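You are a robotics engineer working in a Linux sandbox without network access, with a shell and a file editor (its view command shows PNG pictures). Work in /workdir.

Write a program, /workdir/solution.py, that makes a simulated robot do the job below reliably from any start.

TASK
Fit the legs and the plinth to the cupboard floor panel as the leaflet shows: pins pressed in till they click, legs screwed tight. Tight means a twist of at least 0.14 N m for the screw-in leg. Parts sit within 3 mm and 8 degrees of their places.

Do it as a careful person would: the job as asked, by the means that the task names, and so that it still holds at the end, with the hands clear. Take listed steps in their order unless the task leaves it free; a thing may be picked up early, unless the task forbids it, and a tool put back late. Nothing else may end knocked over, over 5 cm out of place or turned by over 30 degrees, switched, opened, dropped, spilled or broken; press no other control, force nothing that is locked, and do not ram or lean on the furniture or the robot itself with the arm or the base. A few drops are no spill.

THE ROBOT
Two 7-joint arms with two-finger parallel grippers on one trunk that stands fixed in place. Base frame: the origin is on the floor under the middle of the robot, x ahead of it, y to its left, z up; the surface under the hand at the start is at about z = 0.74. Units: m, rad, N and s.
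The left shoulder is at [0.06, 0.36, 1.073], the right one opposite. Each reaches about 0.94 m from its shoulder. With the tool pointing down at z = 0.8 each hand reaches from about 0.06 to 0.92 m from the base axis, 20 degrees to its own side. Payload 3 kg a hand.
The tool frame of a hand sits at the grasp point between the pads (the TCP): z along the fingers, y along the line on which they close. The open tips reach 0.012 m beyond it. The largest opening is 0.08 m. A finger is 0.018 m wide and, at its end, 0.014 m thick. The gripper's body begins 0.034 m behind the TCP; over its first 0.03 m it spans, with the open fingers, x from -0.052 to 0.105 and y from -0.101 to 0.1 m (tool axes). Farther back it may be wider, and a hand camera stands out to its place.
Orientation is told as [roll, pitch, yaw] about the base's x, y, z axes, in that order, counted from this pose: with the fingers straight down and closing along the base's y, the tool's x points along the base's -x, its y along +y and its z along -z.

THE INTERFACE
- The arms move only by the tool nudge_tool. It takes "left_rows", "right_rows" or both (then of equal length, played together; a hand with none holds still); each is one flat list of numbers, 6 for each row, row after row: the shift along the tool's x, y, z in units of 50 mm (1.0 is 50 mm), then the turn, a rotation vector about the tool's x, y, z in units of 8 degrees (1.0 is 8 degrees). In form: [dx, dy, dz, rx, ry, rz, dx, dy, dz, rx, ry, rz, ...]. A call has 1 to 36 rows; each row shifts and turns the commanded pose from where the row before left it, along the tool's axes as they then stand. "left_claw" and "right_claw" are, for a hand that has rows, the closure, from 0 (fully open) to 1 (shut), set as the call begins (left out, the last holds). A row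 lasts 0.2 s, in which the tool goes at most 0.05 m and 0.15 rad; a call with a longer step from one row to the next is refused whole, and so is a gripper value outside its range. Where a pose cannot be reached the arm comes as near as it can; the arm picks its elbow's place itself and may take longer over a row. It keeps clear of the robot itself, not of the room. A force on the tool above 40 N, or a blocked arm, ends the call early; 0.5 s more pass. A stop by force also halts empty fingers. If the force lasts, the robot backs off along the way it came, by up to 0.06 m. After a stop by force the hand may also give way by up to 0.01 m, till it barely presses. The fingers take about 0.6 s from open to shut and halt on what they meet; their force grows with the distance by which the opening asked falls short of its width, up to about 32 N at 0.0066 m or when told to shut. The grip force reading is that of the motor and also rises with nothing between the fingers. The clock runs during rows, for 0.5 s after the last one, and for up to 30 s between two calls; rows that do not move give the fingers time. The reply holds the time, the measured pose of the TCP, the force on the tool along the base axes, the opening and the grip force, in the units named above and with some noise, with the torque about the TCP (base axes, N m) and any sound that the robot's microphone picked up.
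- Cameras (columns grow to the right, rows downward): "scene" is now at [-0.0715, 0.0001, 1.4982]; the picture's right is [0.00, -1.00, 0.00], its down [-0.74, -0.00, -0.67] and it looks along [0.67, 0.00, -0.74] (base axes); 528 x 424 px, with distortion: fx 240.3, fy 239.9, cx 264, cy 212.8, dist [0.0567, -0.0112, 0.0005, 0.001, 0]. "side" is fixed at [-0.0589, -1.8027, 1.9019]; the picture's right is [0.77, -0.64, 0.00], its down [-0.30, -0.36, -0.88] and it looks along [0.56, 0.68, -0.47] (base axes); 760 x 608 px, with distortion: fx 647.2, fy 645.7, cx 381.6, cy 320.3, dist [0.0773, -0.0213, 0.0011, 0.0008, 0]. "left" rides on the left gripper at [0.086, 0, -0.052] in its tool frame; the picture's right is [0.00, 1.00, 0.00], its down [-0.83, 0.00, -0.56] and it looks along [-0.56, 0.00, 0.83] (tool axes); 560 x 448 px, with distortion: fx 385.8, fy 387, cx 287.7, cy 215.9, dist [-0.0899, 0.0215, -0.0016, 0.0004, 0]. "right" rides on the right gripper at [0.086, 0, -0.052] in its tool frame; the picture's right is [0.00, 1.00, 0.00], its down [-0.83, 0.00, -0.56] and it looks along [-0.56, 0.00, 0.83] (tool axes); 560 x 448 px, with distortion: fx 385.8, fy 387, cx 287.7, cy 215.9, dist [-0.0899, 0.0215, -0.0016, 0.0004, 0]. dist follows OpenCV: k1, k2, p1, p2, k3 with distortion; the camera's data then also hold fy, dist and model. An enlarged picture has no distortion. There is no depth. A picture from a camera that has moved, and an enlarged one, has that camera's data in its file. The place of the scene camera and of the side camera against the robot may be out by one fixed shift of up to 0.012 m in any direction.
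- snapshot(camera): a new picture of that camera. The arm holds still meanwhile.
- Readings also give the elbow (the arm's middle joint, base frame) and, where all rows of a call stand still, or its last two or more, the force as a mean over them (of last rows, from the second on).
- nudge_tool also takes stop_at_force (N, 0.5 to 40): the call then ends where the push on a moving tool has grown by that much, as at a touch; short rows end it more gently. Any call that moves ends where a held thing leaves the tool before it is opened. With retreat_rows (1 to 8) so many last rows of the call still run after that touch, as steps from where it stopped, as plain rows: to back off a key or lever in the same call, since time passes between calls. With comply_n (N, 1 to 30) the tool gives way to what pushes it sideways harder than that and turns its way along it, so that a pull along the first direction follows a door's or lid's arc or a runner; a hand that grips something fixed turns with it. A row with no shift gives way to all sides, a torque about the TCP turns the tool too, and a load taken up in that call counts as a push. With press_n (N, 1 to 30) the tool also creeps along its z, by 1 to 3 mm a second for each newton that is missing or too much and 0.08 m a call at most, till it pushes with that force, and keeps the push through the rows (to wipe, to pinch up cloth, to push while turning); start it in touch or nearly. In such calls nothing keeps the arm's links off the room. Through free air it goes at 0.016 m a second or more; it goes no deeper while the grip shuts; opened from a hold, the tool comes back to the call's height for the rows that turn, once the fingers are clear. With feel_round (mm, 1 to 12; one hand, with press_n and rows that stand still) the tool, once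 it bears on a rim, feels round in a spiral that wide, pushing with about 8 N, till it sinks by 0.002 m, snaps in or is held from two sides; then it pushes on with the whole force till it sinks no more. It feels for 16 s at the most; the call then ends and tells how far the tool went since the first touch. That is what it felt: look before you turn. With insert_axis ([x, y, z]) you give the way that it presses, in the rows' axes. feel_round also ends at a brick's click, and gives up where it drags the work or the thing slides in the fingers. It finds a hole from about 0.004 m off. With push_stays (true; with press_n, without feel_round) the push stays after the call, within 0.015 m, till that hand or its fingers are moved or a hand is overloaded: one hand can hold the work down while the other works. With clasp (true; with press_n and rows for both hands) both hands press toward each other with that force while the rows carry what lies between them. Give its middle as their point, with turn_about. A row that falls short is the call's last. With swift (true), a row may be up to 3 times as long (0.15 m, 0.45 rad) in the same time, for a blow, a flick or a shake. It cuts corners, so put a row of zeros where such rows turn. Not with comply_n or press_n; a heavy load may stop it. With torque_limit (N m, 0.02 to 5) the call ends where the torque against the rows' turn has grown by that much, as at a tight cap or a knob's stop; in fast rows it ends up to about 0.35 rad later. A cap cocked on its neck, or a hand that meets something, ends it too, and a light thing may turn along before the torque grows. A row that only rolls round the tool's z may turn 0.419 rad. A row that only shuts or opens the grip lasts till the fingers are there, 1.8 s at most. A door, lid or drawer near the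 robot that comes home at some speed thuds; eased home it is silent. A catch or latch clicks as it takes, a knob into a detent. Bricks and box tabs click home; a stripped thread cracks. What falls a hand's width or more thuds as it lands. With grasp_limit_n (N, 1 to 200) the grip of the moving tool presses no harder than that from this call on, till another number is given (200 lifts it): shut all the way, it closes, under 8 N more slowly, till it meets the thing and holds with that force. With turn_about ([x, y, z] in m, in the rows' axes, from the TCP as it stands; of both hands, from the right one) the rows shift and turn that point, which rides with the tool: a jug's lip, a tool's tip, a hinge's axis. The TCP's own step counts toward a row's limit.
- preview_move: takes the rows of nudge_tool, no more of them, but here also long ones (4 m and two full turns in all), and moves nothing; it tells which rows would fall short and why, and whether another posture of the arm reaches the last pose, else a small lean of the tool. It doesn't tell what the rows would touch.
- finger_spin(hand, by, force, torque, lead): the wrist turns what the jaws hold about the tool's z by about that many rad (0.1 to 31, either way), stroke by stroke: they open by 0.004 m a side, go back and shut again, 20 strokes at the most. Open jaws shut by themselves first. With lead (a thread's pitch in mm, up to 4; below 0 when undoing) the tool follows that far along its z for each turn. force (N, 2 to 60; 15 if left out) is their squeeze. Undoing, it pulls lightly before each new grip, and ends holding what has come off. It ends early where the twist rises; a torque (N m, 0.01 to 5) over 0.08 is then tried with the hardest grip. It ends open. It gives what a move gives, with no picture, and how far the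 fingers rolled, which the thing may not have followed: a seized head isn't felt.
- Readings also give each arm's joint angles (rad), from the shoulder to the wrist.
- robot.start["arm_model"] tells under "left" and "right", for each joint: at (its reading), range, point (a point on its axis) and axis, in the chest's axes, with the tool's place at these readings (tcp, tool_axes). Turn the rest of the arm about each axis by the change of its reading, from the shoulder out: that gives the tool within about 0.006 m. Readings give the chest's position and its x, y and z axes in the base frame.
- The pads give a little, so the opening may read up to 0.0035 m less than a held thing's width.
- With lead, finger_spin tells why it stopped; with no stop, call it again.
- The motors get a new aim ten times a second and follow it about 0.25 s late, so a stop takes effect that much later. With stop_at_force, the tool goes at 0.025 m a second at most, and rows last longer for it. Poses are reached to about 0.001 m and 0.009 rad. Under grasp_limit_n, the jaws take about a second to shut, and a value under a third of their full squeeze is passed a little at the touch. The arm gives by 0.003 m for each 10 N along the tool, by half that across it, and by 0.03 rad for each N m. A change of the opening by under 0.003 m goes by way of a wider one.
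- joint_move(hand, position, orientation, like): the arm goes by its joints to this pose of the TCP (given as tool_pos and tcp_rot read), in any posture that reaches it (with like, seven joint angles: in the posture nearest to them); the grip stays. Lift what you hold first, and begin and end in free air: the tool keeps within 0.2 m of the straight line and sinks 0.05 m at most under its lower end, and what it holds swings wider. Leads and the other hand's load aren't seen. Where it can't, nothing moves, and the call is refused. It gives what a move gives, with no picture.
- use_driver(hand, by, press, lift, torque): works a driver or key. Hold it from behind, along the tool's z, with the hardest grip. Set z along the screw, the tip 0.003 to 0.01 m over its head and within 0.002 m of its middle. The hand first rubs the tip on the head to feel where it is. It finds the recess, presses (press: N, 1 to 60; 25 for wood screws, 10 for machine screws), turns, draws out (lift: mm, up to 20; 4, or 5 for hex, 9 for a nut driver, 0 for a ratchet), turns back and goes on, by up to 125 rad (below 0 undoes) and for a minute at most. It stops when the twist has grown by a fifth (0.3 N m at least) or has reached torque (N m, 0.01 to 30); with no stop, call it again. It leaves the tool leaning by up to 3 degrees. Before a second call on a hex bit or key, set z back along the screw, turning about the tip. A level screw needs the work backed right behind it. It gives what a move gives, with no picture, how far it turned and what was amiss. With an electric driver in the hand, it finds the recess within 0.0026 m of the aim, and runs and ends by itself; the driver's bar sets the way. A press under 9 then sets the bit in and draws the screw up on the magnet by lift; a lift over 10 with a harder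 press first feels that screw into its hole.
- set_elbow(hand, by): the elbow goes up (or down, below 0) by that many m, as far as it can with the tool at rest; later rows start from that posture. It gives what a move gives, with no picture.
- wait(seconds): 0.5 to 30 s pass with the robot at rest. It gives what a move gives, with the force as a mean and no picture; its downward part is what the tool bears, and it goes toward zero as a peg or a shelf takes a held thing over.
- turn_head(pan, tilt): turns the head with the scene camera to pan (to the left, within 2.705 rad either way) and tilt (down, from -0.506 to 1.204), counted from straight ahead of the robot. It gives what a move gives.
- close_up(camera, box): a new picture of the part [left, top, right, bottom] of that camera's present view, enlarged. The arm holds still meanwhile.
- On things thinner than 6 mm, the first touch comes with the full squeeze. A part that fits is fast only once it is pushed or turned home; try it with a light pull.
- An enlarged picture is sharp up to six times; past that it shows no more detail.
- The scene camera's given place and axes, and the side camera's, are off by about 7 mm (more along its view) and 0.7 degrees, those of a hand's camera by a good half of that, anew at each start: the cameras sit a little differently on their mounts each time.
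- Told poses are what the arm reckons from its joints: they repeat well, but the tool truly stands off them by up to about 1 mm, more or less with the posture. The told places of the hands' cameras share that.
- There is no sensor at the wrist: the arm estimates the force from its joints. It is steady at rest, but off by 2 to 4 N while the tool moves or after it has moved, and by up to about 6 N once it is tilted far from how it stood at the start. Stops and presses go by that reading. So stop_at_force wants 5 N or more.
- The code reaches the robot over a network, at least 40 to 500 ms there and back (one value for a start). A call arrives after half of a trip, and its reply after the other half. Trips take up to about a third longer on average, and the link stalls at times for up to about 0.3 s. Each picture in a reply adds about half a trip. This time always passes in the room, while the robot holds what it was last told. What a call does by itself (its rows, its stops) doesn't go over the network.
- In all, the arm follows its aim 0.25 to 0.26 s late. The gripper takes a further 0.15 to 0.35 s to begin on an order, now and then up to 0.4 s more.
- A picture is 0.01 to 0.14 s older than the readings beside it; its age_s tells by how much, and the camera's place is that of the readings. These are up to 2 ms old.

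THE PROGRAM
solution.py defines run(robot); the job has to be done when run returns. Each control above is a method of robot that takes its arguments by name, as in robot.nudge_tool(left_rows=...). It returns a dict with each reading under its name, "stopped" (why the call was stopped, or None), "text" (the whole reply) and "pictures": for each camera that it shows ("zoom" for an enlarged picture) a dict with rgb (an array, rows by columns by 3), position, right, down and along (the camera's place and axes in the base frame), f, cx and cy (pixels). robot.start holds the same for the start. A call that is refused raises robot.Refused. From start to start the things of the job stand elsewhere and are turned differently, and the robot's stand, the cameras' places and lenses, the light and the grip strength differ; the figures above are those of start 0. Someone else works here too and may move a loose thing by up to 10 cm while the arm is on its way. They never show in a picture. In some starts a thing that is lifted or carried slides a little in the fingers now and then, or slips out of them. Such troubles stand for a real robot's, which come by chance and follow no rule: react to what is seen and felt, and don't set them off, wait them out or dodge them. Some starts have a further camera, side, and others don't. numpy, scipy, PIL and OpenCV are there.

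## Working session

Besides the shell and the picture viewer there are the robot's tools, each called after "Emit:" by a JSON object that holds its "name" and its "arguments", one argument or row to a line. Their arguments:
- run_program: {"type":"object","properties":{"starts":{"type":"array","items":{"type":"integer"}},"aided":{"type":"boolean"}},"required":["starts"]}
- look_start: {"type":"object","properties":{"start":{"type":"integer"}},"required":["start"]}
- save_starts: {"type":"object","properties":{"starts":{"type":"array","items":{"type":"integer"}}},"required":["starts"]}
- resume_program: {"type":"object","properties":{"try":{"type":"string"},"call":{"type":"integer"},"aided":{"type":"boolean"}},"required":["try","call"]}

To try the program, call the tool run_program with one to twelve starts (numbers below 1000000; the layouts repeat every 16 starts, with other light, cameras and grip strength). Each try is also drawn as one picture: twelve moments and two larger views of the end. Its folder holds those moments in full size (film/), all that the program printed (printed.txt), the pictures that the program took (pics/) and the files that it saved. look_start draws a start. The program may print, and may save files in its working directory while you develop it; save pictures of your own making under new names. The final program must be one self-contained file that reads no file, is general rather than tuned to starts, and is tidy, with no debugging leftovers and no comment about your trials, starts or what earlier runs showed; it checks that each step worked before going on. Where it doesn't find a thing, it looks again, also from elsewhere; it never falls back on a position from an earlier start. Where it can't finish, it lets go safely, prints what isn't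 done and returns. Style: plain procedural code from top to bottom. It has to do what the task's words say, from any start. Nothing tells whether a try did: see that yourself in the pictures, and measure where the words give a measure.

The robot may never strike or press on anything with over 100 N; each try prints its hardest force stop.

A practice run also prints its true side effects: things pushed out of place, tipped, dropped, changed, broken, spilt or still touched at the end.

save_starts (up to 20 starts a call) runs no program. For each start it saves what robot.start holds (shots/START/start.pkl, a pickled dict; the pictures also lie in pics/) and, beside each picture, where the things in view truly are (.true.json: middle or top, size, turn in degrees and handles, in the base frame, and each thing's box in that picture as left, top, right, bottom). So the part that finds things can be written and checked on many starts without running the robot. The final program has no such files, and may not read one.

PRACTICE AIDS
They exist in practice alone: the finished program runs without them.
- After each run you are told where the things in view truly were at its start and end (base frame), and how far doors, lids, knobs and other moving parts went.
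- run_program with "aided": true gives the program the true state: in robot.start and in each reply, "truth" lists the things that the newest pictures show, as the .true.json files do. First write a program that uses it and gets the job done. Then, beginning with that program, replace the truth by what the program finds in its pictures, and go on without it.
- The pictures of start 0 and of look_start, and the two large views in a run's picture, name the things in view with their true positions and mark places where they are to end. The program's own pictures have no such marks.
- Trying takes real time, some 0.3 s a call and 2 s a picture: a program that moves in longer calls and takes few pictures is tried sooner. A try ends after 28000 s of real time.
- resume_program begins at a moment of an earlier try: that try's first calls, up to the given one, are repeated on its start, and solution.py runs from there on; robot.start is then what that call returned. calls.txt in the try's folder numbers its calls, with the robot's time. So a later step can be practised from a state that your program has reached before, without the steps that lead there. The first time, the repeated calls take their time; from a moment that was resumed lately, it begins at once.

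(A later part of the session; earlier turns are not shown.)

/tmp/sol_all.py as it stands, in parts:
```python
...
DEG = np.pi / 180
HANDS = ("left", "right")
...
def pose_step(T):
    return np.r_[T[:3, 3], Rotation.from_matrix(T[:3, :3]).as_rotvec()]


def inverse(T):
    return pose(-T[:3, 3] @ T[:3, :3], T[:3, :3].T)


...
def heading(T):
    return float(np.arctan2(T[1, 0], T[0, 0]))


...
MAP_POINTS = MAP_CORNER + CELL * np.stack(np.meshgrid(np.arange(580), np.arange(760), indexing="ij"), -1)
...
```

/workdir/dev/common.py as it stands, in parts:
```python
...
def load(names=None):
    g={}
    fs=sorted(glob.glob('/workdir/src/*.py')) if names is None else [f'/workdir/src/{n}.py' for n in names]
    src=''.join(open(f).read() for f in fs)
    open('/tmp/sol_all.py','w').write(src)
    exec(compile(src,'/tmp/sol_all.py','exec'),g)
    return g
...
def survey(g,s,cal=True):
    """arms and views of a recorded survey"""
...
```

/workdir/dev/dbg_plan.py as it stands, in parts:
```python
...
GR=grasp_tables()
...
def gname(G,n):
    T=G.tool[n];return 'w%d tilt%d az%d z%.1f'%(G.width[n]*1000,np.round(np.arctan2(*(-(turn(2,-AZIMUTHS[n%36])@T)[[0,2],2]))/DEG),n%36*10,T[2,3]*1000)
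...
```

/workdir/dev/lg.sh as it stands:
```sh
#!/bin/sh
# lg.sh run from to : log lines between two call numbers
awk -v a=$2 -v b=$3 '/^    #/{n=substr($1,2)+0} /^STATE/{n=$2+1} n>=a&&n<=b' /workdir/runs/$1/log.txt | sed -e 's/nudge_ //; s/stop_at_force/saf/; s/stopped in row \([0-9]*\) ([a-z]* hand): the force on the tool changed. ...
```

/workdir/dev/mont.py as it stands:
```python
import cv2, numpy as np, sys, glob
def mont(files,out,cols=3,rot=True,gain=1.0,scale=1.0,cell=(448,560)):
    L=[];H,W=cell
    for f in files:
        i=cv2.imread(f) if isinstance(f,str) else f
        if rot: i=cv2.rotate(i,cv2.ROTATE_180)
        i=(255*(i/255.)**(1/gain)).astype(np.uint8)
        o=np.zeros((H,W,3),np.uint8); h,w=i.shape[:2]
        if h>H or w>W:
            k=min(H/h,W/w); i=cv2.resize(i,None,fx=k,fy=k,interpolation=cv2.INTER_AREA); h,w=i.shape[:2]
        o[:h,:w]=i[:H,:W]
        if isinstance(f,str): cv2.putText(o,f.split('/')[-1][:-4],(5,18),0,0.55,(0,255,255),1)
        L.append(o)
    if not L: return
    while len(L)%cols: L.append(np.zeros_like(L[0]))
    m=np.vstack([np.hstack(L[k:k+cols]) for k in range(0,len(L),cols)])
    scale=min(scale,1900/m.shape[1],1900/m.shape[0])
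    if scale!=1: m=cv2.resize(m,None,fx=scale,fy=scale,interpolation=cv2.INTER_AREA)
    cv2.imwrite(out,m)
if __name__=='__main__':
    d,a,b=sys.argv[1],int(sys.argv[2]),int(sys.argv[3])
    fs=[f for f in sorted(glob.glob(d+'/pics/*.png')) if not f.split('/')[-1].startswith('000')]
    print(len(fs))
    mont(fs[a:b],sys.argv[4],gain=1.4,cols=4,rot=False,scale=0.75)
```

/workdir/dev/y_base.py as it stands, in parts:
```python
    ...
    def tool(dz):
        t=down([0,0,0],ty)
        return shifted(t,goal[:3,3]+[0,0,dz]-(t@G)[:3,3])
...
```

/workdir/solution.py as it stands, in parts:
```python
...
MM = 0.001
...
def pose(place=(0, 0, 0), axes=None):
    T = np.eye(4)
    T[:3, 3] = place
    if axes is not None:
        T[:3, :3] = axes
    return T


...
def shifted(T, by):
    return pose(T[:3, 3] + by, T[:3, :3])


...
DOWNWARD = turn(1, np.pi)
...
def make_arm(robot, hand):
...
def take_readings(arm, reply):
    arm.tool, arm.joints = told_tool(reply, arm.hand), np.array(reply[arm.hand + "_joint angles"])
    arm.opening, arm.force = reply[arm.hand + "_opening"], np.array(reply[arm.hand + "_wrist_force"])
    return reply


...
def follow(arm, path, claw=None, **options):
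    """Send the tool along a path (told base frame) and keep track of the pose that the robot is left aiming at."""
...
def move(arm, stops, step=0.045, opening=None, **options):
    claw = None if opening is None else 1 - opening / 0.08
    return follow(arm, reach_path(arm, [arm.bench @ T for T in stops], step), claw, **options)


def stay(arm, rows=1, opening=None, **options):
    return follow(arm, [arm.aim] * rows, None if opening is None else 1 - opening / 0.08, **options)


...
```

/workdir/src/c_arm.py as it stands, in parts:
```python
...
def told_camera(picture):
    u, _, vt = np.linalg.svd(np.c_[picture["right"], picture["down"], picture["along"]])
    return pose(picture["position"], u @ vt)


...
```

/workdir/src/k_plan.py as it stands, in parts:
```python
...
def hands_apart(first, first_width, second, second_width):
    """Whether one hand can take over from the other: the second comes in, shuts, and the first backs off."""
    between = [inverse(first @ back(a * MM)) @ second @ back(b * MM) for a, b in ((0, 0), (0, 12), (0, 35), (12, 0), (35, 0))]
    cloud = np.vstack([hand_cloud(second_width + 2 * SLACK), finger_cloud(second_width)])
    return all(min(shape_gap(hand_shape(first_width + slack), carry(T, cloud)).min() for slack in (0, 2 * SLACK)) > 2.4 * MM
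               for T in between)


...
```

```bash
cd /workdir; cat > dev/sh.py <<'E'
import sys,glob
from mont import mont
run=sys.argv[1];fs=[]
for a in sys.argv[2:]:
    if '-' in a:
        lo,hi=map(int,a.split('-'));fs+=[f for f in sorted(glob.glob(f'/workdir/runs/{run}/dbg/*.jpg')) if lo<=int(f.split('/')[-1].split('_')[0])<=hi]
    else: fs+=sorted(glob.glob(f'/workdir/runs/{run}/dbg/{int(a):03d}_*.jpg'))
mont(fs,'/workdir/v/o.png',cols=min(4,len(fs)),rot=False,scale=0.7 if len(fs)>3 else 1)
E
cd dev; python sh.py 014_start18 65 67 76 148-160 230 239; ./lg.sh 014_start18 222 262 170| grep -v refit
```

```text
#222 406s r rows=1 (-195.5,-407.7,60.2 t0.6 y-170.0) F [ 1.6 -0.1 -0.2] o21.1 
#223 408s r rows=4 saf=9 (-195.3,-406.9,22.5 t0.3 y-170.0) F [-0.1 -0.2 0.2] o21.1 
#224 409s r rows=2 saf=9 (-196.4,-407.3,14.6 t0.4 y-169.9) F [-0.9 -0.3 0.4] o21.1 
#225 410s r rows=1 claw=1.0 (-196.3,-407.2,14.5 t0.4 y-169.9) F [-0.5 -1. 0.4] o12.5 
#226 412s r rows=4 saf=16 (-196.0,-407.4,46.5 t0.4 y-169.9) F [ 0.4 -0.6 -1.4] o12.5 
#227 413s r rows=2 (-196.4,-407.5,76.9 t0.4 y-169.9) F [-0.5 -1.4 -0.7] o12.5 
 grip [-1.7 0.7 16.2] axis [ 1.3 -0.4 -100. ]
#229 417s r rows=14 (-26.0,-106.2,50.1 t0.5 y-160.2) F [-1. 0.4 0.1] o12.5 
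 grip [-1.9 0.9 16.7] axis [ 1.7 -0.2 -100. ]
#231 418s r rows=1 (-25.2,-106.5,42.5 t1.0 y-160.2) F [-0.8 -1.2 -0.2] o12.5 
#232 419s r rows=1 (-26.2,-106.5,41.4 t1.2 y-160.6) F [ 0.5 0.4 -2.4] o12.5 
#233 421s r rows=6 saf=7 (-25.9,-106.5,37.0 t1.1 y-160.7) F [ 1.6 -2. -0.7] o12.5 STOP row 3
#234 438s r rows=3 press_n=14 feel_round=4 (-30.5,-104.5,35.0 t0.9 y-160.8) F [-0.1 -3.7 6.9] o12.9 the right tool went since the first touch: [-0.0048, 0.0019, -0.0018]
 held at (-29.3,-103.2,18.3 t0.1 y9.5)
#235 449s r rows=3 press_n=14 feel_round=4 (-23.8,-100.8,29.1 t1.1 y-160.3) F [ 0.4 -0.2 0.8] o12.9 the right tool went since the first touch: [0.0066, 0.0036, -0.006] | 
 held at (-22.7,-99.3,12.4 t0.5 y10.0)
#236 457s r rows=3 press_n=14 feel_round=4 (-24.3,-105.7,24.5 t1.4 y-160.8) F [ 0.5 -0.9 0. ] o12.9 the right tool went since the first touch: [-0.0007, -0.0048, -0.0043]
 held at (-23.2,-104.2,7.8 t0.7 y9.5)
#237 459s r rows=3 saf=20 (-24.2,-105.8,47.5 t1.4 y-160.7) F [ 1.6 -0.8 -1.6] o12.9 
INSERT False
#238 460s r rows=3 (-25.7,-107.1,50.2 t0.9 y-160.3) F [-0.5 -1.5 0.3] o12.9 
 grip [-3.6 0.9 14.9] axis [ 3. 0.2 -100. ]
#240 461s r rows=1 (-27.1,-106.0,40.2 t1.8 y-160.3) F [ 0.1 -1. 0.8] o12.9 
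#241 462s r rows=1 (-27.6,-107.5,39.9 t1.8 y-160.3) F [ 0.8 -0.1 0.4] o12.9 
#242 464s r rows=6 saf=7 (-27.4,-107.0,34.2 t1.9 y-160.2) F [ 0.4 -0.9 0.2] o12.9 STOP row 4
#243 481s r rows=3 press_n=14 feel_round=4 (-25.9,-105.5,32.6 t1.7 y-160.3) F [ 0.7 -2.2 6.7] o12.9 the right tool went since the first touch: [0.0012, 0.0015, -0.0015]
 held at (-23.2,-103.6,17.6 t0.3 y10.0)
#244 498s r rows=3 press_n=14 feel_round=4 (-23.6,-102.2,30.3 t1.7 y-160.3) F [0.1 0.2 7.7] o13.3 the right tool went since the first touch: [0.0024, 0.0032, -0.0022]
 held at (-20.9,-100.3,15.3 t0.2 y10.0)
#245 506s r rows=3 press_n=14 feel_round=4 (-20.2,-105.4,23.3 t1.9 y-160.2) F [0.7 0.2 3.4] o13.3 the right tool went since the first touch: [0.0035, -0.003, -0.007] | st
 held at (-17.5,-103.5,8.3 t0.3 y10.1)
#246 508s r rows=3 saf=20 (-20.1,-104.8,44.6 t2.0 y-160.2) F [ 0.4 -1.2 -1.5] o13.3 
INSERT False
#247 509s r rows=3 (-26.7,-107.1,48.6 t1.6 y-160.3) F [-0.7 -1.6 -0.6] o13.3 
 grip [1.1 1. 9.2] axis [-29.3 1. -95.6]
#249 511s r rows=3 (-25.5,-106.3,34.0 t17.1 y-161.2) F [ 0.7 -0.8 -1.6] o13.3 
#250 512s r rows=6 saf=7 (-25.1,-106.4,29.8 t17.1 y-161.1) F [-0.2 -0.8 -0.9] o13.3 STOP row 3
#251 524s r rows=3 press_n=14 feel_round=4 (-16.8,-108.3,24.7 t17.6 y-162.1) F [-0.3 -1.9 0.9] o13.3 the right tool went since the first touch: [0.0088, -0.0018, -0.0052]
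 held at (-15.5,-106.7,15.6 t0.6 y8.9)
#252 541s r rows=3 press_n=14 feel_round=4 (-17.8,-108.3,24.2 t17.9 y-163.0) F [2. 0. 5.] o13.3 the right tool went since the first touch: [-0.0011, -0.0004, 0.0001]
 held at (-16.4,-106.7,15.2 t0.8 y8.0)
#253 558s r rows=3 press_n=14 feel_round=4 (-18.6,-109.6,24.3 t17.8 y-162.4) F [ 0.4 -2.2 7.9] o13.3 the right tool went since the first touch: [-0.0005, -0.0011, 0.0]
 held at (-17.2,-108.1,15.3 t0.8 y8.5)
#254 559s r rows=1 (-20.1,-108.6,24.7 t17.6 y-161.9) F [ 0.6 -0.9 -0.2] o13.3 
#255 560s r rows=2 saf=20 (-19.6,-108.8,38.7 t17.6 y-161.9) F [ 0.8 -1.8 -2.6] o13.3 
INSERT False
SETBACK a pin doesn't go into its place
#256 561s r wait seconds=0.5 (-19.6,-108.8,38.7 t17.6 y-161.9) F [ 0.6 -1.6 -2.4] o13.3 
#257 563s r wait seconds=0.5 (-19.6,-108.8,38.7 t17.6 y-161.9) F [ 1.3 -1.3 -2.3] o13.3 
#258 570s r rows=31 (-62.0,-258.9,45.9 t16.9 y8.6) F [-0.5 -1.2 -1.4] o12.9 
#259 571s r rows=3 (-58.2,-258.7,47.9 t17.4 y9.3) F [-0.1 0.2 -1.4] o12.9 
 grip [1.3 0.4 9.2] axis [-29.8 1.7 -95.5]
#261 572s r rows=1 (-58.5,-259.0,41.9 t17.0 y8.4) F [-0.4 0. -1.4] o12.9 
#262 573s r rows=1 (-59.3,-258.8,40.2 t17.5 y8.9) F [-0.1 0.3 -0.7] o12.9 
```

View /workdir/v/o.png

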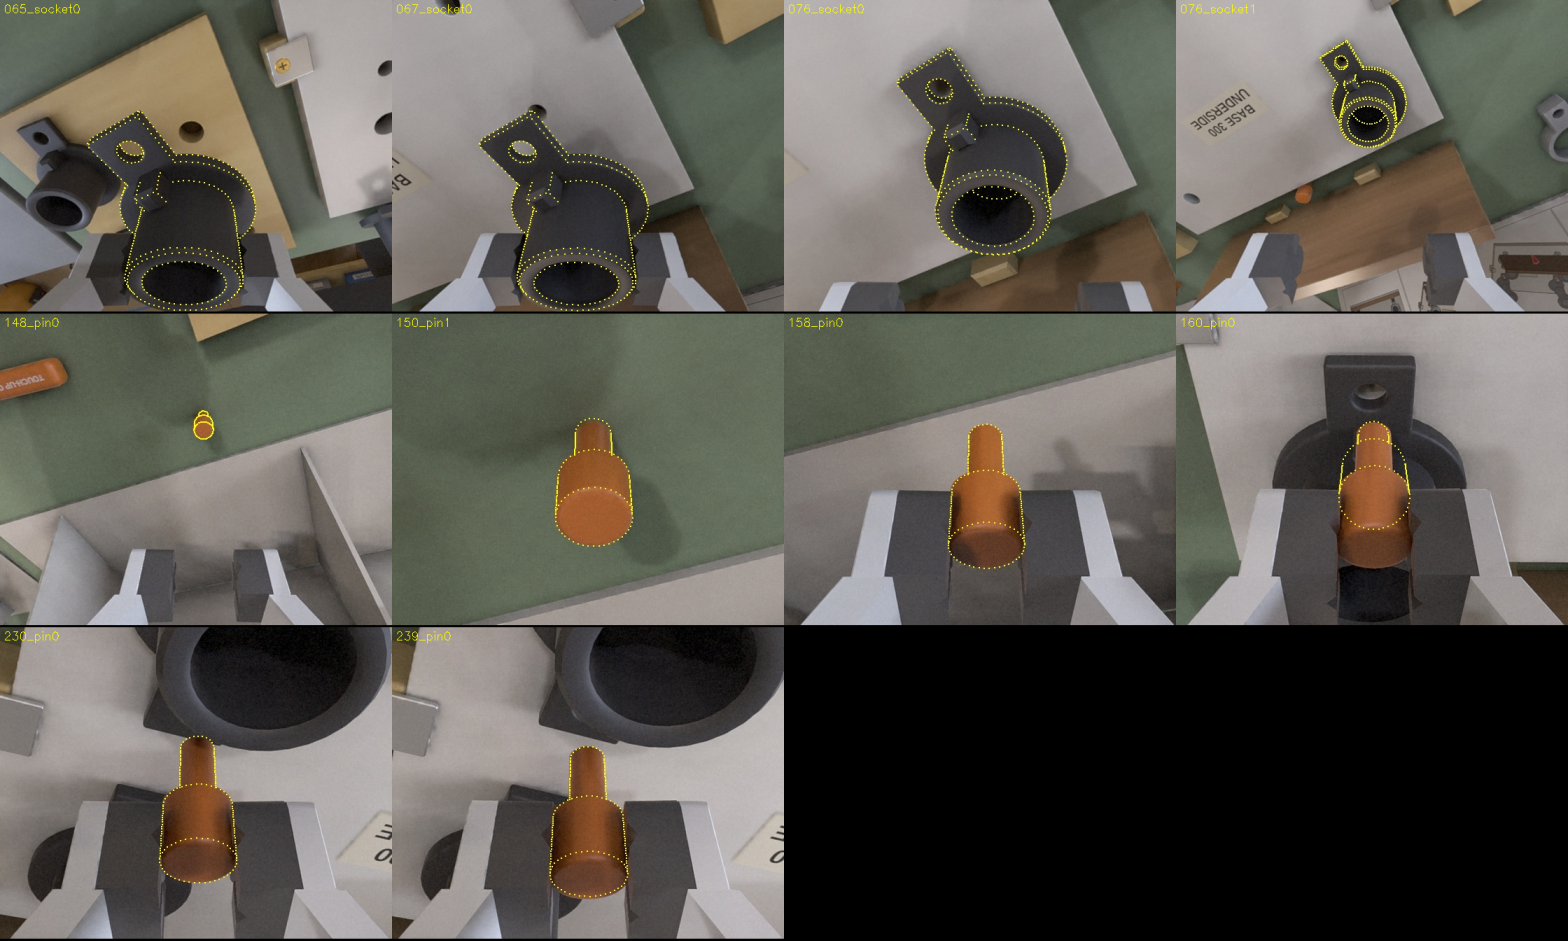

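```bash
cd /workdir/dev; for r in "205 213" "278 287" "322 331" "66 72" "89 95"; do ./lg.sh 014_start18 $r 330| grep -v 'refit\|grip' | sed 's/the right tool went since the first touch/went/'; echo; done
```

```text
#205 372s r rows=10 (23.1,-105.1,49.1 t1.0 y179.9) F [ 0.2 -0.7 -0.8] o12.5 
#207 373s r rows=1 (23.2,-106.0,41.8 t1.5 y179.9) F [ 1.5 -0.2 0. ] o12.5 
#208 374s r rows=6 saf=7 (23.2,-106.1,37.1 t1.5 y179.4) F [-0.2 -1.2 -0.4] o12.5 STOP row 3
#209 378s r rows=3 press_n=14 feel_round=4 (24.6,-105.5,25.2 t1.3 y179.5) F [ 0.3 -0.2 -0.7] o12.5 went: [0.0001, 0.0002, -0.0066] | stopped in row 3 (right hand): it sank and bears again, or is held from two sides; the commanded pose is now the measured one
 held at (25.4,-104.6,8.4 t0.3 y19.8)
#210 391s r rows=3 press_n=14 feel_round=4 (23.8,-105.9,21.1 t1.7 y179.5) F [ 1.7 0.7 -1.4] o12.9 went: [-0.0006, -0.0001, -0.0043] | heard: snap | stopped in row 3 (right hand): it sank and bears again, or is held from two sides; the commanded pose is now the measured one
 held at (24.3,-104.9,4.3 t0.4 y19.8)
#211 392s r rows=3 press_n=28 (25.1,-105.4,17.3 t1.1 y179.3) F [-4.1 -5.6 21.8] o12.9 
 held at (25.8,-104.4,0.5 t0.5 y19.6)
#212 393s r rows=1 (25.2,-105.5,17.3 t1.3 y179.3) F [ 4.6 0.3 -0.4] o12.9 
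INSERT True
#213 395s r rows=1 claw=0.74 (23.9,-105.5,17.7 t1.3 y179.2) F [ 0.2 -0.5 -0.2] o21.1 

#278 598s r rows=25 (-25.4,-105.9,49.4 t1.6 y-159.6) F [ 0.2 -1.4 -1.2] o12.5 
#280 600s r rows=1 (-25.1,-105.8,41.6 t1.2 y-160.6) F [-0.3 -0.7 -0.8] o12.5 
#281 600s r rows=1 (-25.0,-106.0,42.1 t1.2 y-161.1) F [ 0.3 -0.1 -0.4] o12.5 
#282 602s r rows=7 saf=7 (-24.9,-106.3,31.4 t1.4 y-160.6) F [ 0.4 -0.9 0.1] o12.5 STOP row 5
#283 609s r rows=3 press_n=14 feel_round=4 (-22.5,-105.3,24.7 t2.0 y-160.8) F [ 1.5 -2.1 -0.5] o12.5 went: [0.0021, 0.001, -0.0064] | stopped in row 3 (right hand): it sank and bears again, or is held from two sides; the commanded pose is now the measured one
 held at (-22.6,-103.8,8.2 t0.9 y-160.2)
#284 626s r rows=3 press_n=14 feel_round=4 (-20.8,-104.9,20.1 t2.0 y-159.7) F [ 0.2 -3.1 6.6] o12.9 went: [0.0016, 0.0004, -0.0046] | heard: snap
 held at (-21.0,-103.5,3.6 t0.8 y-159.1)
#285 628s r rows=3 press_n=28 (-20.4,-104.5,17.3 t2.0 y-159.7) F [-6.8 -5.7 25.6] o12.9 
 held at (-20.6,-103.0,0.8 t0.9 y-159.1)
#286 628s r rows=1 (-20.5,-104.5,17.3 t1.9 y-159.7) F [ 4.4 -1.5 -4.8] o12.9 
INSERT True
#287 630s r rows=1 claw=0.74 (-20.6,-104.5,17.4 t1.9 y-159.7) F [ 0.6 -1.5 -0.9] o21.1 

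#322 688s r rows=22 (22.8,104.4,52.2 t1.0 y-179.1) F [ 0.2 0.7 -1.9] o12.5 
#324 690s r rows=1 (25.9,104.4,43.3 t0.9 y-180.0) F [ 0.1 -1.2 -0.8] o12.5 
#325 691s r rows=1 (25.7,104.5,43.3 t0.4 y-179.5) F [ 1.3 -0.1 -1.6] o12.5 
#326 693s r rows=6 saf=7 (26.3,104.4,28.7 t0.4 y-179.5) F [ 1. -1.1 -0.5] o12.5 STOP row 6
#327 710s r rows=3 press_n=14 feel_round=4 (27.3,104.1,24.8 t0.7 y179.8) F [-2.2 -2. 8.8] o12.5 went: [0.0005, -0.0005, -0.0037]
 held at (26.0,104.6,6.3 t0.3 y-150.7)
#328 711s r rows=3 press_n=28 (27.3,104.4,22.7 t0.8 y179.9) F [-8.7 -5.2 27.2] o12.5 heard: snap
 held at (26.0,105.1,4.2 t0.4 y-150.5)
#329 712s r rows=1 (27.0,104.2,22.8 t0.7 y-180.0) F [0.7 2.9 4.2] o12.5 
#330 713s r rows=1 (26.9,104.2,22.8 t0.7 y-180.0) F [ 3.5 4.6 -0.7] o12.5 
INSERT True
#331 714s r rows=1 claw=0.74 (26.9,104.1,22.8 t0.8 y-180.0) F [-0.6 -0.6 -0.4] o20.7 

#66 168s l rows=25 (61.5,105.0,53.6 t0.4 y149.3) F [ 1.2 0. -0.3] o37.4 
#68 170s l rows=1 (61.9,105.8,45.4 t1.0 y149.7) F [ 2.9 -0.3 0.5] o37.4 
#69 172s l rows=5 saf=7 (61.6,104.7,29.5 t1.0 y149.8) F [ 0.9 -0.1 1.4] o37.4 STOP row 5
#70 173s l rows=3 press_n=14 (61.7,104.6,29.5 t1.0 y149.8) F [-4.5 1.7 14.6] o37.4 
 held at (61.6,104.1,0.6 t0.2 y-179.8)
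#71 174s l rows=1 (61.7,104.7,30.2 t0.9 y149.8) F [1.2 0.6 1. ] o37.4 
INSERT True
#72 175s l rows=1 claw=0.43 (61.7,104.7,30.2 t0.9 y149.8) F [0.9 0.4 1.4] o45.2 

#89 198s l rows=8 (-61.7,105.7,53.7 t1.0 y49.8) F [-0.4 -0.4 1.9] o36.7 
#91 200s l rows=1 (-61.4,106.1,45.9 t1.0 y49.7) F [ 0.1 -0.2 2.9] o36.7 
#92 202s l rows=6 saf=7 (-60.7,105.2,29.2 t0.7 y50.1) F [ 1. -1.7 3.1] o36.7 STOP row 6
#93 203s l rows=3 press_n=14 (-60.3,105.0,29.2 t0.7 y50.1) F [-2.7 0.6 14.1] o36.7 
 held at (-60.3,104.4,0.8 t0.2 y0.3)
#94 204s l rows=1 (-60.5,105.1,29.2 t0.7 y50.1) F [ 1.3 -1.8 2.1] o36.7 
INSERT True
#95 205s l rows=1 claw=0.44 (-60.5,105.2,29.2 t0.7 y50.1) F [ 0.8 -1.9 1.1] o44.9 
```

```bash
cd /workdir; cat > dev/z1.py <<'E'
np.set_printoptions(precision=2,suppress=True,linewidth=200)
OUT=open('log.txt','w')
def run(robot):
    a=make_arm(robot,'right');a.bench=pose([0.6,0,0.758])
    def rep(tag): print(tag,(a.tool[:3,3]-a.aim[:3,3])*1000,Rotation.from_matrix(a.tool[:3,:3]@a.aim[:3,:3].T).as_rotvec()*1000,a.force,file=OUT,flush=True)
    T=pose([0,-0.1,0.15])@DOWNWARD
    move(a,[T]);rep('far move')
    for i in range(3): stay(a,2);rep('  stay')
    take_readings(a,robot.wait(seconds=2));rep('  wait2')
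    for d,kw in (((0,0,-8),{}),((0,0,-8),{}),((1,0,0),{}),((1,0,0),{}),((-0.5,0,0),{}),((-0.5,0,0),{}),((-0.5,0,0),{}),((0,0.5,0),{}),((0,0.5,0),{}),((0,-0.5,0),{}),((0,0,-3),{}),((0,0,-3),{}),((0,0,-10),dict(stop_at_force=7)),((0,0,-10),dict(stop_at_force=7)),((0,0,30),{}),((0,0,-30),{})):
        T=shifted(T,np.array(d)*MM);move(a,[T],0.004 if kw else 0.02,**kw);rep('move %s %s'%(d,kw))
        stay(a,2);rep('  stay')
    for i in range(6):
        T=shifted(T,np.array([0,0,-2])*MM);move(a,[T]*3,0.0005);rep('slow')
    for i in range(4):
        follow(a,[shifted(a.aim,np.array([np.cos(k*1.57),np.sin(k*1.57),0])*MM*r) for k,r in enumerate((2,1.7,1.4,1.1,0.8,0.5,0.3,0,0))]);rep('dither')
E
cat src/*.py dev/z1.py > solution.py
```

```text
(no output)
```

Emit:
{"name": "run_program", "arguments": {
  "starts": [18]
}}

```text
start 18: the program ran to its end; ended at 62 s after 47 calls; force stops 0; side effects: none; picture: runs/015_start18/film.png
truly, at the start (base frame, m): leg socket middle [0.475, 0.336, 0.767], turned -86.0 degrees; leg socket middle [0.437, 0.131, 0.767], turned -76.0 degrees; leg socket middle [0.583, 0.334, 0.767], turned -93.0 degrees; leg socket middle [0.582, 0.249, 0.767], turned -84.0 degrees; grey ring clip middle [0.767, 0.367, 0.747], turned 165.0 degrees; grey ring clip middle [0.766, 0.27, 0.747], turned -73.0 degrees; short oak plinth middle [0.747, 0.03, 0.789], turned -90.0 degrees; orange locking pin middle [0.77, -0.276, 0.754], turned 70.0 degrees; orange locking pin middle [0.702, 0.031, 0.754], turned -176.0 degrees; screw-in leg middle [0.46, -0.188, 0.789], turned -90.0 degrees; screw-in leg middle [0.46, -0.275, 0.789], turned -90.0 degrees; screw-in leg middle [0.442, -0.053, 0.784], turned 83.0 degrees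; screw-in leg middle [0.634, -0.299, 0.784], turned 167.0 degrees; peg carton middle [0.54, -0.4, 0.753], turned -95.0 degrees; repair wax middle [0.46, -0.4, 0.751], turned -82.0 degrees; oil bottle middle [0.62, -0.403, 0.753], turned -86.0 degrees
truly, at the end (base frame, m): leg socket middle [0.475, 0.336, 0.767], turned -86.0 degrees; leg socket middle [0.437, 0.131, 0.767], turned -76.0 degrees; leg socket middle [0.583, 0.334, 0.767], turned -93.0 degrees; leg socket middle [0.582, 0.249, 0.767], turned -84.0 degrees; grey ring clip middle [0.767, 0.367, 0.747], turned 165.0 degrees; grey ring clip middle [0.766, 0.27, 0.747], turned -73.0 degrees; short oak plinth middle [0.747, 0.03, 0.789], turned -90.0 degrees; orange locking pin middle [0.702, 0.031, 0.754], turned -176.0 degrees; screw-in leg middle [0.46, -0.188, 0.789], turned -90.0 degrees; screw-in leg middle [0.46, -0.275, 0.789], turned -90.0 degrees; screw-in leg middle [0.442, -0.053, 0.784], turned 83.0 degrees; screw-in leg middle [0.634, -0.299, 0.784], turned 167.0 degrees; oil bottle middle [0.62, -0.403, 0.753], turned -86.0 degrees; peg carton middle [0.54, -0.4, 0.753], turned -95.0 degrees; touch-up pen middle [0.695, -0.403, 0.748], turned -97.0 degrees; repair wax middle [0.46, -0.4, 0.751], turned -82.0 degrees
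```

```bash
cd /workdir; cat runs/015_start18/log.txt
```

```text
far move [0.3 0.3 0.2] [-4.    4.   -1.99] [-0.5 -1.1 -1.3]
  stay [ 0.1  0.1 -0.3] [0. 0. 0.] [-0.4 -0.1 -1.8]
  stay [ 0.1  0.2 -0.3] [0. 0. 0.] [-0.2 -0.1 -2. ]
  stay [ 0.1  0.3 -0.3] [0. 0. 0.] [-0.4 -0.2 -1.8]
  wait2 [ 0.1  0.2 -0.3] [0. 0. 0.] [-0.2 -0.1 -1.9]
move (0, 0, -8) {} [0.1 0.2 0. ] [0. 0. 0.] [-0.1 -0.3 -0.1]
  stay [0.  0.1 0. ] [0. 0. 0.] [ 0.1 -0.4 -0.2]
move (0, 0, -8) {} [0.2 0.1 0.2] [0. 0. 0.] [-0.2 -0.9 -1. ]
  stay [ 0.2  0.  -0.1] [0. 0. 0.] [-0.4  0.3 -1.1]
move (1, 0, 0) {} [0.3 0.1 0. ] [0. 0. 0.] [-1.3 -0.1 -0.8]
  stay [0.2 0.1 0. ] [0. 0. 0.] [-1.2 -0.3 -0.9]
move (1, 0, 0) {} [ 0.4 -0.1  0. ] [0. 0. 0.] [-1.3 -0.3 -1.9]
  stay [ 0.4 -0.1  0. ] [0. 0. 0.] [-0.5 -0.4 -1.7]
move (-0.5, 0, 0) {} [-0.2  0.1 -0.2] [0. 0. 0.] [ 0.  -1.4 -1.2]
  stay [-0.1  0.1 -0.2] [0. 0. 0.] [ 0.2 -1.2 -1. ]
move (-0.5, 0, 0) {} [ 0.4  0.1 -0.2] [0. 0. 0.] [ 0.2 -0.7 -0.6]
  stay [ 0.4  0.1 -0.2] [0. 0. 0.] [ 0.1 -0.7 -0.3]
move (-0.5, 0, 0) {} [ 0.   0.  -0.1] [0. 0. 0.] [ 0.6 -1.  -0.6]
  stay [-0.1  0.  -0.1] [0. 0. 0.] [ 0.6 -0.6 -0.6]
move (0, 0.5, 0) {} [-0.3  0.8 -0.1] [0. 0. 0.] [ 1.2 -1.1 -0.1]
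  stay [-0.3  0.7 -0.2] [0. 0. 0.] [ 1.  -1.   0.1]
move (0, 0.5, 0) {} [-0.3  0.3 -0.2] [0. 0. 0.] [ 0.9 -1.1 -0.5]
  stay [-0.3  0.3 -0.2] [0. 0. 0.] [ 0.7 -0.8 -0.4]
move (0, -0.5, 0) {} [-0.3  0.7 -0.2] [0. 0. 0.] [ 0.5 -0.8 -0.4]
  stay [-0.3  0.8 -0.2] [0. 0. 0.] [ 0.2 -1.  -0.4]
move (0, 0, -3) {} [-0.2  0.7 -0.2] [0. 0. 0.] [ 0.  -0.7 -0.6]
  stay [-0.1  0.6 -0.1] [0. 0. 0.] [ 0.3 -0.6 -0.7]
move (0, 0, -3) {} [-0.1  0.5  0.3] [0. 0. 0.] [-0.6 -0.7 -0.1]
  stay [-0.1  0.4  0.3] [0. 0. 0.] [-0.2 -0.4 -0.3]
move (0, 0, -10) {'stop_at_force': 7} [0.  0.4 0.1] [0. 0. 0.] [ 0.3 -0.1 -1. ]
  stay [-0.1  0.3  0.2] [0. 0. 0.] [ 0.2 -0.4 -0.6]
move (0, 0, -10) {'stop_at_force': 7} [-0.2  0.5  0.4] [0. 0. 0.] [-0.9 -1.  -1.6]
  stay [-0.1  0.5  0.6] [0. 0. 0.] [-0.6 -0.8 -1.5]
move (0, 0, 30) {} [-0.6  0.4  0. ] [0. 0. 0.] [ 1.5 -1.3 -1. ]
  stay [-0.6  0.4 -0.2] [0. 0. 0.] [ 0.2 -1.5 -1.4]
move (0, 0, -30) {} [0.1 0.5 0.1] [0. 0. 0.] [0.5 0.5 0.2]
  stay [0.2 0.5 0.3] [0. 0. 0.] [ 1.1 -0.2 -0.4]
slow [-0.1  0.6  0.1] [0. 0. 0.] [ 0.  -1.2 -0.3]
slow [-0.1  0.6  0.2] [0. 0. 0.] [ 0.2 -1.5  0. ]
slow [0.1 0.5 0.2] [0. 0. 0.] [ 0.6  0.3 -0.3]
slow [0.2 0.5 0.2] [0. 0. 0.] [-0.2  0.9 -0.4]
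slow [0.  0.5 0.1] [0. 0. 0.] [ 0.3  0.1 -0.6]
slow [0.  0.4 0. ] [0. 0. 0.] [ 0.2  0.  -1.2]
dither [-0.2  0.4  0.2] [0. 0. 0.] [ 0.1 -1.  -0.9]
dither [-0.1  0.   0.3] [0. 0. 0.] [-0.7 -0.4 -0.8]
dither [-0.3  0.3  0.4] [0. 0. 0.] [-0.1  0.  -0.6]
dither [0.4 0.3 0.5] [0. 0. 0.] [ 0.9 -1.2 -1.4]
```

```bash
cd /workdir/dev; cat > t_x.py <<'E'
from common import *
g=load();globals().update(g)
np.set_printoptions(precision=1)
d=pickle.load(open(glob.glob(f'/workdir/runs/01[12]_start18/survey.pkl')[0],'rb'))
arms={h:make_arm(Record(start=d['start']),h) for h in HANDS}
for e in d['log'][:13]:
    a=arms[e['hand']];T=told_camera(e['pic'])@inverse(a.lens)
    print(e['tag'],pose_step(inverse(e['tool'])@T)*1000, Rotation.from_matrix(e['tool'][:3,:3]@DOWNWARD[:3,:3].T).as_euler('xyz')*1000,Rotation.from_matrix(T[:3,:3]@DOWNWARD[:3,:3].T).as_euler('xyz')*1000)
print(d['start']['pictures']['left']['position'],d['start']['pictures']['left']['right'],d['log'][3]['pic']['position'])
E
python t_x.py
```

```text
over [ 0.4  0.2 -0.2  1.9  0.4 -0.1] [   -2.   595. -1744.] [   -3.9   595.4 -1743.9]
cal-160 [-0.2  0.9 -0.3  0.7 -0.7 -2.1] [    2.     0. -2828.] [    1.3    -0.7 -2825.9]
cal-90 [-0.1  0.3  0.2  2.   0.3 -0.8] [    4.    -2. -1608.] [    2.     -1.7 -1607.2]
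cal0 [ 0.1  0.2 -0.1 -0.1  0.2 -0.2] [  2.   0. -32.] [  2.1   0.2 -31.8]
cal90 [ 0.5  0.5  0.1 -1.3 -0.9 -1.2] [   3.   -2. 1012.] [   4.3   -2.9 1013.2]
near [ 0.6 -0.3  0.3 -0.9 -0.2 -0.3] [  1. 595. -33.] [  2.1 594.8 -32.7]
farside-150 [ 0.2  0.8  0.  -0.3 -1.7 -0.3] [    3.   206. -2651.] [    3.4   204.3 -2650.7]
farside-30 [ 0.1 -0.   0.   0.4 -0.6 -0.2] [   3.  208. -560.] [   2.7  207.3 -559.8]
farside90 [0.9 0.3 0.1 0.3 0.1 0.6] [   0.  209. 1534.] [  -0.4  209.1 1533.4]
nearside90 [ 0.8  0.   0.1 -0.6  0.5 -0.4] [  -1.  209. 1533.] [  -0.3  209.5 1533.4]
nearside-30 [-0.  -0.  -0.3  0.1  1.4 -0.8] [  -4.  209. -560.] [  -3.9  210.4 -559.2]
nearside-150 [ 0.1  0.6 -0.3  1.8 -1.1 -0. ] [    0.   210. -2648.] [   -1.8   208.9 -2648. ]
over [-0.8 -0.  -0.5  0.7 -0.1 -0.7] [   4.  597. 1715.] [   3.8  596.9 1715.8]
[0.5 0.2 1.1] [-0.  1.  0.] [0.4 0.  1. ]
```

```bash
cd /workdir/dev; export OMP_NUM_THREADS=1 OPENBLAS_NUM_THREADS=1; cat > dbg2.py <<'E'
from dbg_plan import *
G=GR['pin']
rows=[(n,gname(G,n),G.cost[n],G.fits[n]) for n in range(0,len(G.cost),36)]
print(' | '.join('%s%s'%(r[1].replace(' az0',''),'*' if r[3] else '') for r in rows))
# which first grasps can hand over to a fitting grasp?
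fit=[m for m in range(len(G.cost)) if G.fits[m] and G.cost[m]<9 and m%3==0]
for n in range(0,len(G.cost),36):
    if abs(G.tool[n][2,2])>0.9: continue
    ok=[m for m in fit if hands_apart(G.tool[n],G.width[n],G.tool[m],G.width[m])]
    if ok: print(gname(G,n),len(ok),[gname(G,m) for m in ok[:3]])
E
time python dbg2.py; python dbg_plan.py pin 16 21 28 29 31 20
```

```text
w13 tilt-165 z2.7 | w13 tilt-165 z0.3 | w13 tilt-165 z-1.7 | w13 tilt-150 z3.2 | w13 tilt-150 z1.1 | w13 tilt-150 z-0.7 | w13 tilt-135 z4.1 | w13 tilt-135 z2.3 | w13 tilt-135 z0.9 | w13 tilt-120 z5.3 | w13 tilt-120 z4.0 | w13 tilt-120 z3.0 | w13 tilt-105 z6.6 | w13 tilt-105 z5.9 | w13 tilt-105 z5.4 | w13 tilt-90 z8.0 | w13 tilt-90 z8.0 | w13 tilt-90 z8.0 | w13 tilt-75 z9.4 | w13 tilt-75 z10.1 | w13 tilt-75 z10.6 | w13 tilt-60 z10.8 | w13 tilt-60 z12.0 | w13 tilt-60 z13.0 | w13 tilt-45 z11.9 | w13 tilt-45 z13.7 | w13 tilt-45 z15.1 | w13 tilt-30 z12.8* | w13 tilt-30 z14.9* | w13 tilt-30 z16.7* | w13 tilt-15 z13.3* | w13 tilt-15 z15.7* | w13 tilt-15 z17.7* | w13 tilt0 z13.5* | w13 tilt0 z16.0* | w13 tilt0 z18.0* | w13 tilt15 z13.3* | w13 tilt15 z15.7* | w13 tilt15 z17.7* | w13 tilt30 z12.8* | w13 tilt30 z14.9* | w13 tilt30 z16.7* | w13 tilt45 z11.9 | w13 tilt45 z13.7 | w13 tilt45 z15.1 | w13 tilt60 z10.8 | w13 tilt60 z12.0 | w13 tilt60 z13.0 | w13 tilt75 z9.4 | w13 tilt75 z10.1 | w13 tilt75 z10.6 | w13 tilt90 z8.0 | w13 tilt90 z8.0 | w13 tilt90 z8.0 | w13 tilt105 z6.6 | w13 tilt105 z5.9 | w13 tilt105 z5.4 | w13 tilt120 z5.3 | w13 tilt120 z4.0 | w13 tilt120 z3.0 | w13 tilt135 z4.1 | w13 tilt135 z2.3 | w13 tilt135 z0.9 | w13 tilt150 z3.2 | w13 tilt150 z1.1 | w13 tilt150 z-0.7 | w13 tilt165 z2.7 | w13 tilt165 z0.3 | w13 tilt165 z-1.7 | w13 tilt180 z2.5 | w13 tilt180 z0.0 | w13 tilt180 z-2.0 | w7 tilt-165 z-17.3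 | w7 tilt-165 z-19.2 | w7 tilt-150 z-16.6 | w7 tilt-150 z-18.4 | w7 tilt-135 z-17.0 | w7 tilt-90 z-11.0 | w7 tilt-90 z-11.0 | w7 tilt90 z-11.0 | w7 tilt90 z-11.0 | w7 tilt135 z-17.0 | w7 tilt150 z-16.6 | w7 tilt150 z-18.4 | w7 tilt165 z-17.3 | w7 tilt165 z-19.2 | w7 tilt180 z-17.5 | w7 tilt180 z-19.5 | w13 tilt-105 z1.2 | w13 tilt-105 z0.7 | w13 tilt-90 z3.0 | w13 tilt-90 z3.0 | w13 tilt-75 z4.8 | w13 tilt-75 z5.3 | w13 tilt75 z4.8 | w13 tilt75 z5.3 | w13 tilt90 z3.0 | w13 tilt90 z3.0 | w13 tilt105 z1.2 | w13 tilt105 z0.7 | w13 tilt-105 z-2.8 | w13 tilt-105 z-3.3 | w13 tilt-90 z-1.0 | w13 tilt-90 z-1.0 | w13 tilt-75 z0.8 | w13 tilt-75 z1.3 | w13 tilt75 z0.8 | w13 tilt75 z1.3 | w13 tilt90 z-1.0 | w13 tilt90 z-1.0 | w13 tilt105 z-2.8 | w13 tilt105 z-3.3 | w13 tilt-105 z-5.8 | w13 tilt-105 z-6.3 | w13 tilt-90 z-4.0 | w13 tilt-90 z-4.0 | w13 tilt-75 z-2.2 | w13 tilt-75 z-1.7 | w13 tilt75 z-2.2 | w13 tilt75 z-1.7 | w13 tilt90 z-4.0 | w13 tilt90 z-4.0 | w13 tilt105 z-5.8 | w13 tilt105 z-6.3
w7 tilt-150 az0 z-16.6 134 ['w13 tilt-30 az180 z12.8', 'w13 tilt-30 az30 z14.9', 'w13 tilt-30 az60 z14.9']
w7 tilt-150 az0 z-18.4 152 ['w13 tilt-30 az60 z12.8', 'w13 tilt-30 az180 z12.8', 'w13 tilt-30 az300 z12.8']
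w7 tilt-135 az0 z-17.0 142 ['w13 tilt-30 az60 z12.8', 'w13 tilt-30 az180 z12.8', 'w13 tilt-30 az300 z12.8']
w7 tilt-90 az0 z-11.0 66 ['w13 tilt-30 az90 z16.7', 'w13 tilt-30 az150 z16.7', 'w13 tilt-30 az180 z16.7']
w7 tilt-90 az0 z-11.0 82 ['w13 tilt-30 az90 z16.7', 'w13 tilt-30 az120 z16.7', 'w13 tilt-30 az150 z16.7']
w7 tilt90 az0 z-11.0 5 ['w13 tilt-30 az0 z16.7', 'w13 tilt-30 az30 z16.7', 'w13 tilt-30 az330 z16.7']
w7 tilt90 az0 z-11.0 10 ['w13 tilt-30 az0 z16.7', 'w13 tilt-30 az30 z16.7', 'w13 tilt-30 az60 z16.7']
w7 tilt135 az0 z-17.0 121 ['w13 tilt-30 az0 z12.8', 'w13 tilt-30 az0 z14.9', 'w13 tilt-30 az90 z14.9']
w7 tilt150 az0 z-16.6 133 ['w13 tilt-30 az0 z12.8', 'w13 tilt-30 az0 z14.9', 'w13 tilt-30 az60 z14.9']
w7 tilt150 az0 z-18.4 150 ['w13 tilt-30 az0 z12.8', 'w13 tilt-30 az120 z12.8', 'w13 tilt-30 az240 z12.8']
w13 tilt-105 az0 z-5.8 2 ['w13 tilt0 az90 z18.0', 'w13 tilt0 az270 z18.0']
w13 tilt-105 az0 z-6.3 2 ['w13 tilt0 az90 z18.0', 'w13 tilt0 az270 z18.0']
{'socket': (1116, 820), 'pin': (4464, 4464), 'clip': (2268, 502), 'leg': (1152, 1152), 'plinth': (900, 50)}
16 pin [ 123. -138.  -11.] [ 1.    0.02 -0.02] 94 [ 6 30]
      R w13 tilt90 az0 z-4.0 8.5 ['plinth']
      R w13 tilt-90 az180 z-4.0 8.5 ['plinth']
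      R w13 tilt-90 az180 z-1.0 8.5 ['plinth']
      R w13 tilt90 az0 z-1.0 8.5 ['plinth']
21 pin [ 190. -205.  -10.] [-0.99 -0.12  0.01] -79 [ 0 16]
      R w13 tilt90 az0 z8.0 1.1 []
      R w13 tilt75 az0 z10.1 1.4 []
      R w13 tilt-75 az180 z10.1 1.4 []
      R w13 tilt90 az0 z3.0 1.4 []
28 pin [ -99. -176.  -11.] [-0.2  -0.98 -0.05] -15 [4 3]
      R w7 tilt90 az0 z-11.0 11.3 ['leg', 'leg']
      R w7 tilt90 az0 z-11.0 11.8 ['leg', 'leg']
      L w7 tilt-90 az180 z-11.0 12.0 ['leg', 'leg']
      L w7 tilt-90 az180 z-11.0 12.5 ['leg', 'leg']
29 pin [121.  -5. -10.] [ 0.99  0.17 -0.02] 106 [19 25]
      R w13 tilt-90 az180 z3.0 8.6 ['plinth']
      R w13 tilt90 az0 z3.0 8.6 ['plinth']
      R w13 tilt-90 az180 z8.0 8.6 ['plinth']
      R w13 tilt90 az0 z8.0 8.6 ['plinth']
31 pin [122. -91. -11.] [0.98 0.18 0.  ] 100 [0 0]
20 pin [ 103. -176.  -11.] [-0.09 -1.    0.  ] -5 [ 0 16]
      R w13 tilt75 az0 z-1.7 2.9 []
      R w13 tilt-75 az180 z-1.7 2.9 []
      R w7 tilt90 az0 z-11.0 8.3 ['plinth']
      R w13 tilt90 az0 z-4.0 8.5 ['plinth']
real	1m48.363s
user	1m47.737s
sys	0m0.197s
```

```bash
cd /workdir/dev; export OMP_NUM_THREADS=1 OPENBLAS_NUM_THREADS=1; cat > t_x.py <<'E'
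from common import *
g=load();globals().update(g)
np.set_printoptions(precision=0)
for s in range(16,32):
    th,edge=pickle.load(open(f'w/things{s}.pkl','rb'))
    ys=MAP_POINTS[0,:,1]
    c=pickle.load(open('cals2.pkl','rb'))[s]['left']['bench']
    print(s,np.array([edge[np.argmin(abs(ys-y))] for y in np.arange(-0.4,0.38,0.05)])*1000,c[:2,3]*1000,round(heading(c)/DEG))
E
python t_x.py
```

```text
16 [255. 255. 255. 255. 437. 507. 507. 300. 303. 310. 319. 327. 336. 344. 352. 358.] [592.  29.] 0
17 [255. 255. 255. 255. 255. 488. 435. 316. 318. 319. 321. 322. 324. 327. 328. 358.] [640. -20.] 0
18 [255. 255. 255. 255. 255. 476. 445. 299. 293. 288. 280. 274. 270. 264. 261. 378.] [592.  30.] 0
19 [255. 255. 255. 255. 465. 489. 477. 316. 310. 305. 299. 293. 285. 279. 278. 386.] [642. -20.] 0
20 [255. 255. 255. 255. 255. 285. 285. 282. 280. 280. 279. 279. 278. 278. 536. 404.] [591. -70.] 0
21 [255. 255. 255. 255. 255. 471. 466. 319. 319. 321. 322. 324. 324. 325. 327. 328.] [642.  29.] 0
22 [255. 255. 255. 255. 434. 496. 423. 290. 287. 282. 278. 276. 273. 270. 270. 354.] [592. 130.] 0
23 [255. 255. 255. 255. 255. 500. 441. 312. 313. 315. 316. 318. 319. 321. 322. 399.] [591. -20.] 0
24 [255. 255. 255. 255. 496. 463. 425. 325. 316. 308. 299. 290. 280. 273. 273. 372.] [542. -69.] 0
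25 [255. 255. 255. 255. 502. 500. 350. 346. 344. 340. 336. 331. 328. 325. 325. 382.] [641. 129.] 0
26 [255. 255. 255. 255. 447. 498. 500. 297. 300. 310. 319. 330. 340. 351. 360. 368.] [641. -20.] 0
27 [255. 255. 255. 255. 445. 448. 426. 309. 312. 316. 321. 325. 331. 336. 405. 453.] [591. 130.] 0
28 [255. 255. 255. 255. 255. 489. 432. 364. 356. 345. 336. 328. 318. 309. 308. 434.] [692.  31.] 0
29 [255. 255. 255. 255. 460. 489. 325. 325. 327. 328. 330. 331. 331. 333. 334. 384.] [592. -69.] 0
30 [255. 255. 255. 255. 447. 489. 468. 296. 291. 287. 282. 279. 274. 272. 270. 362.] [592.  30.] 0
31 [255. 255. 255. 255. 255. 387. 319. 319. 318. 318. 315. 313. 313. 312. 417. 435.] [591. -20.] 0
```

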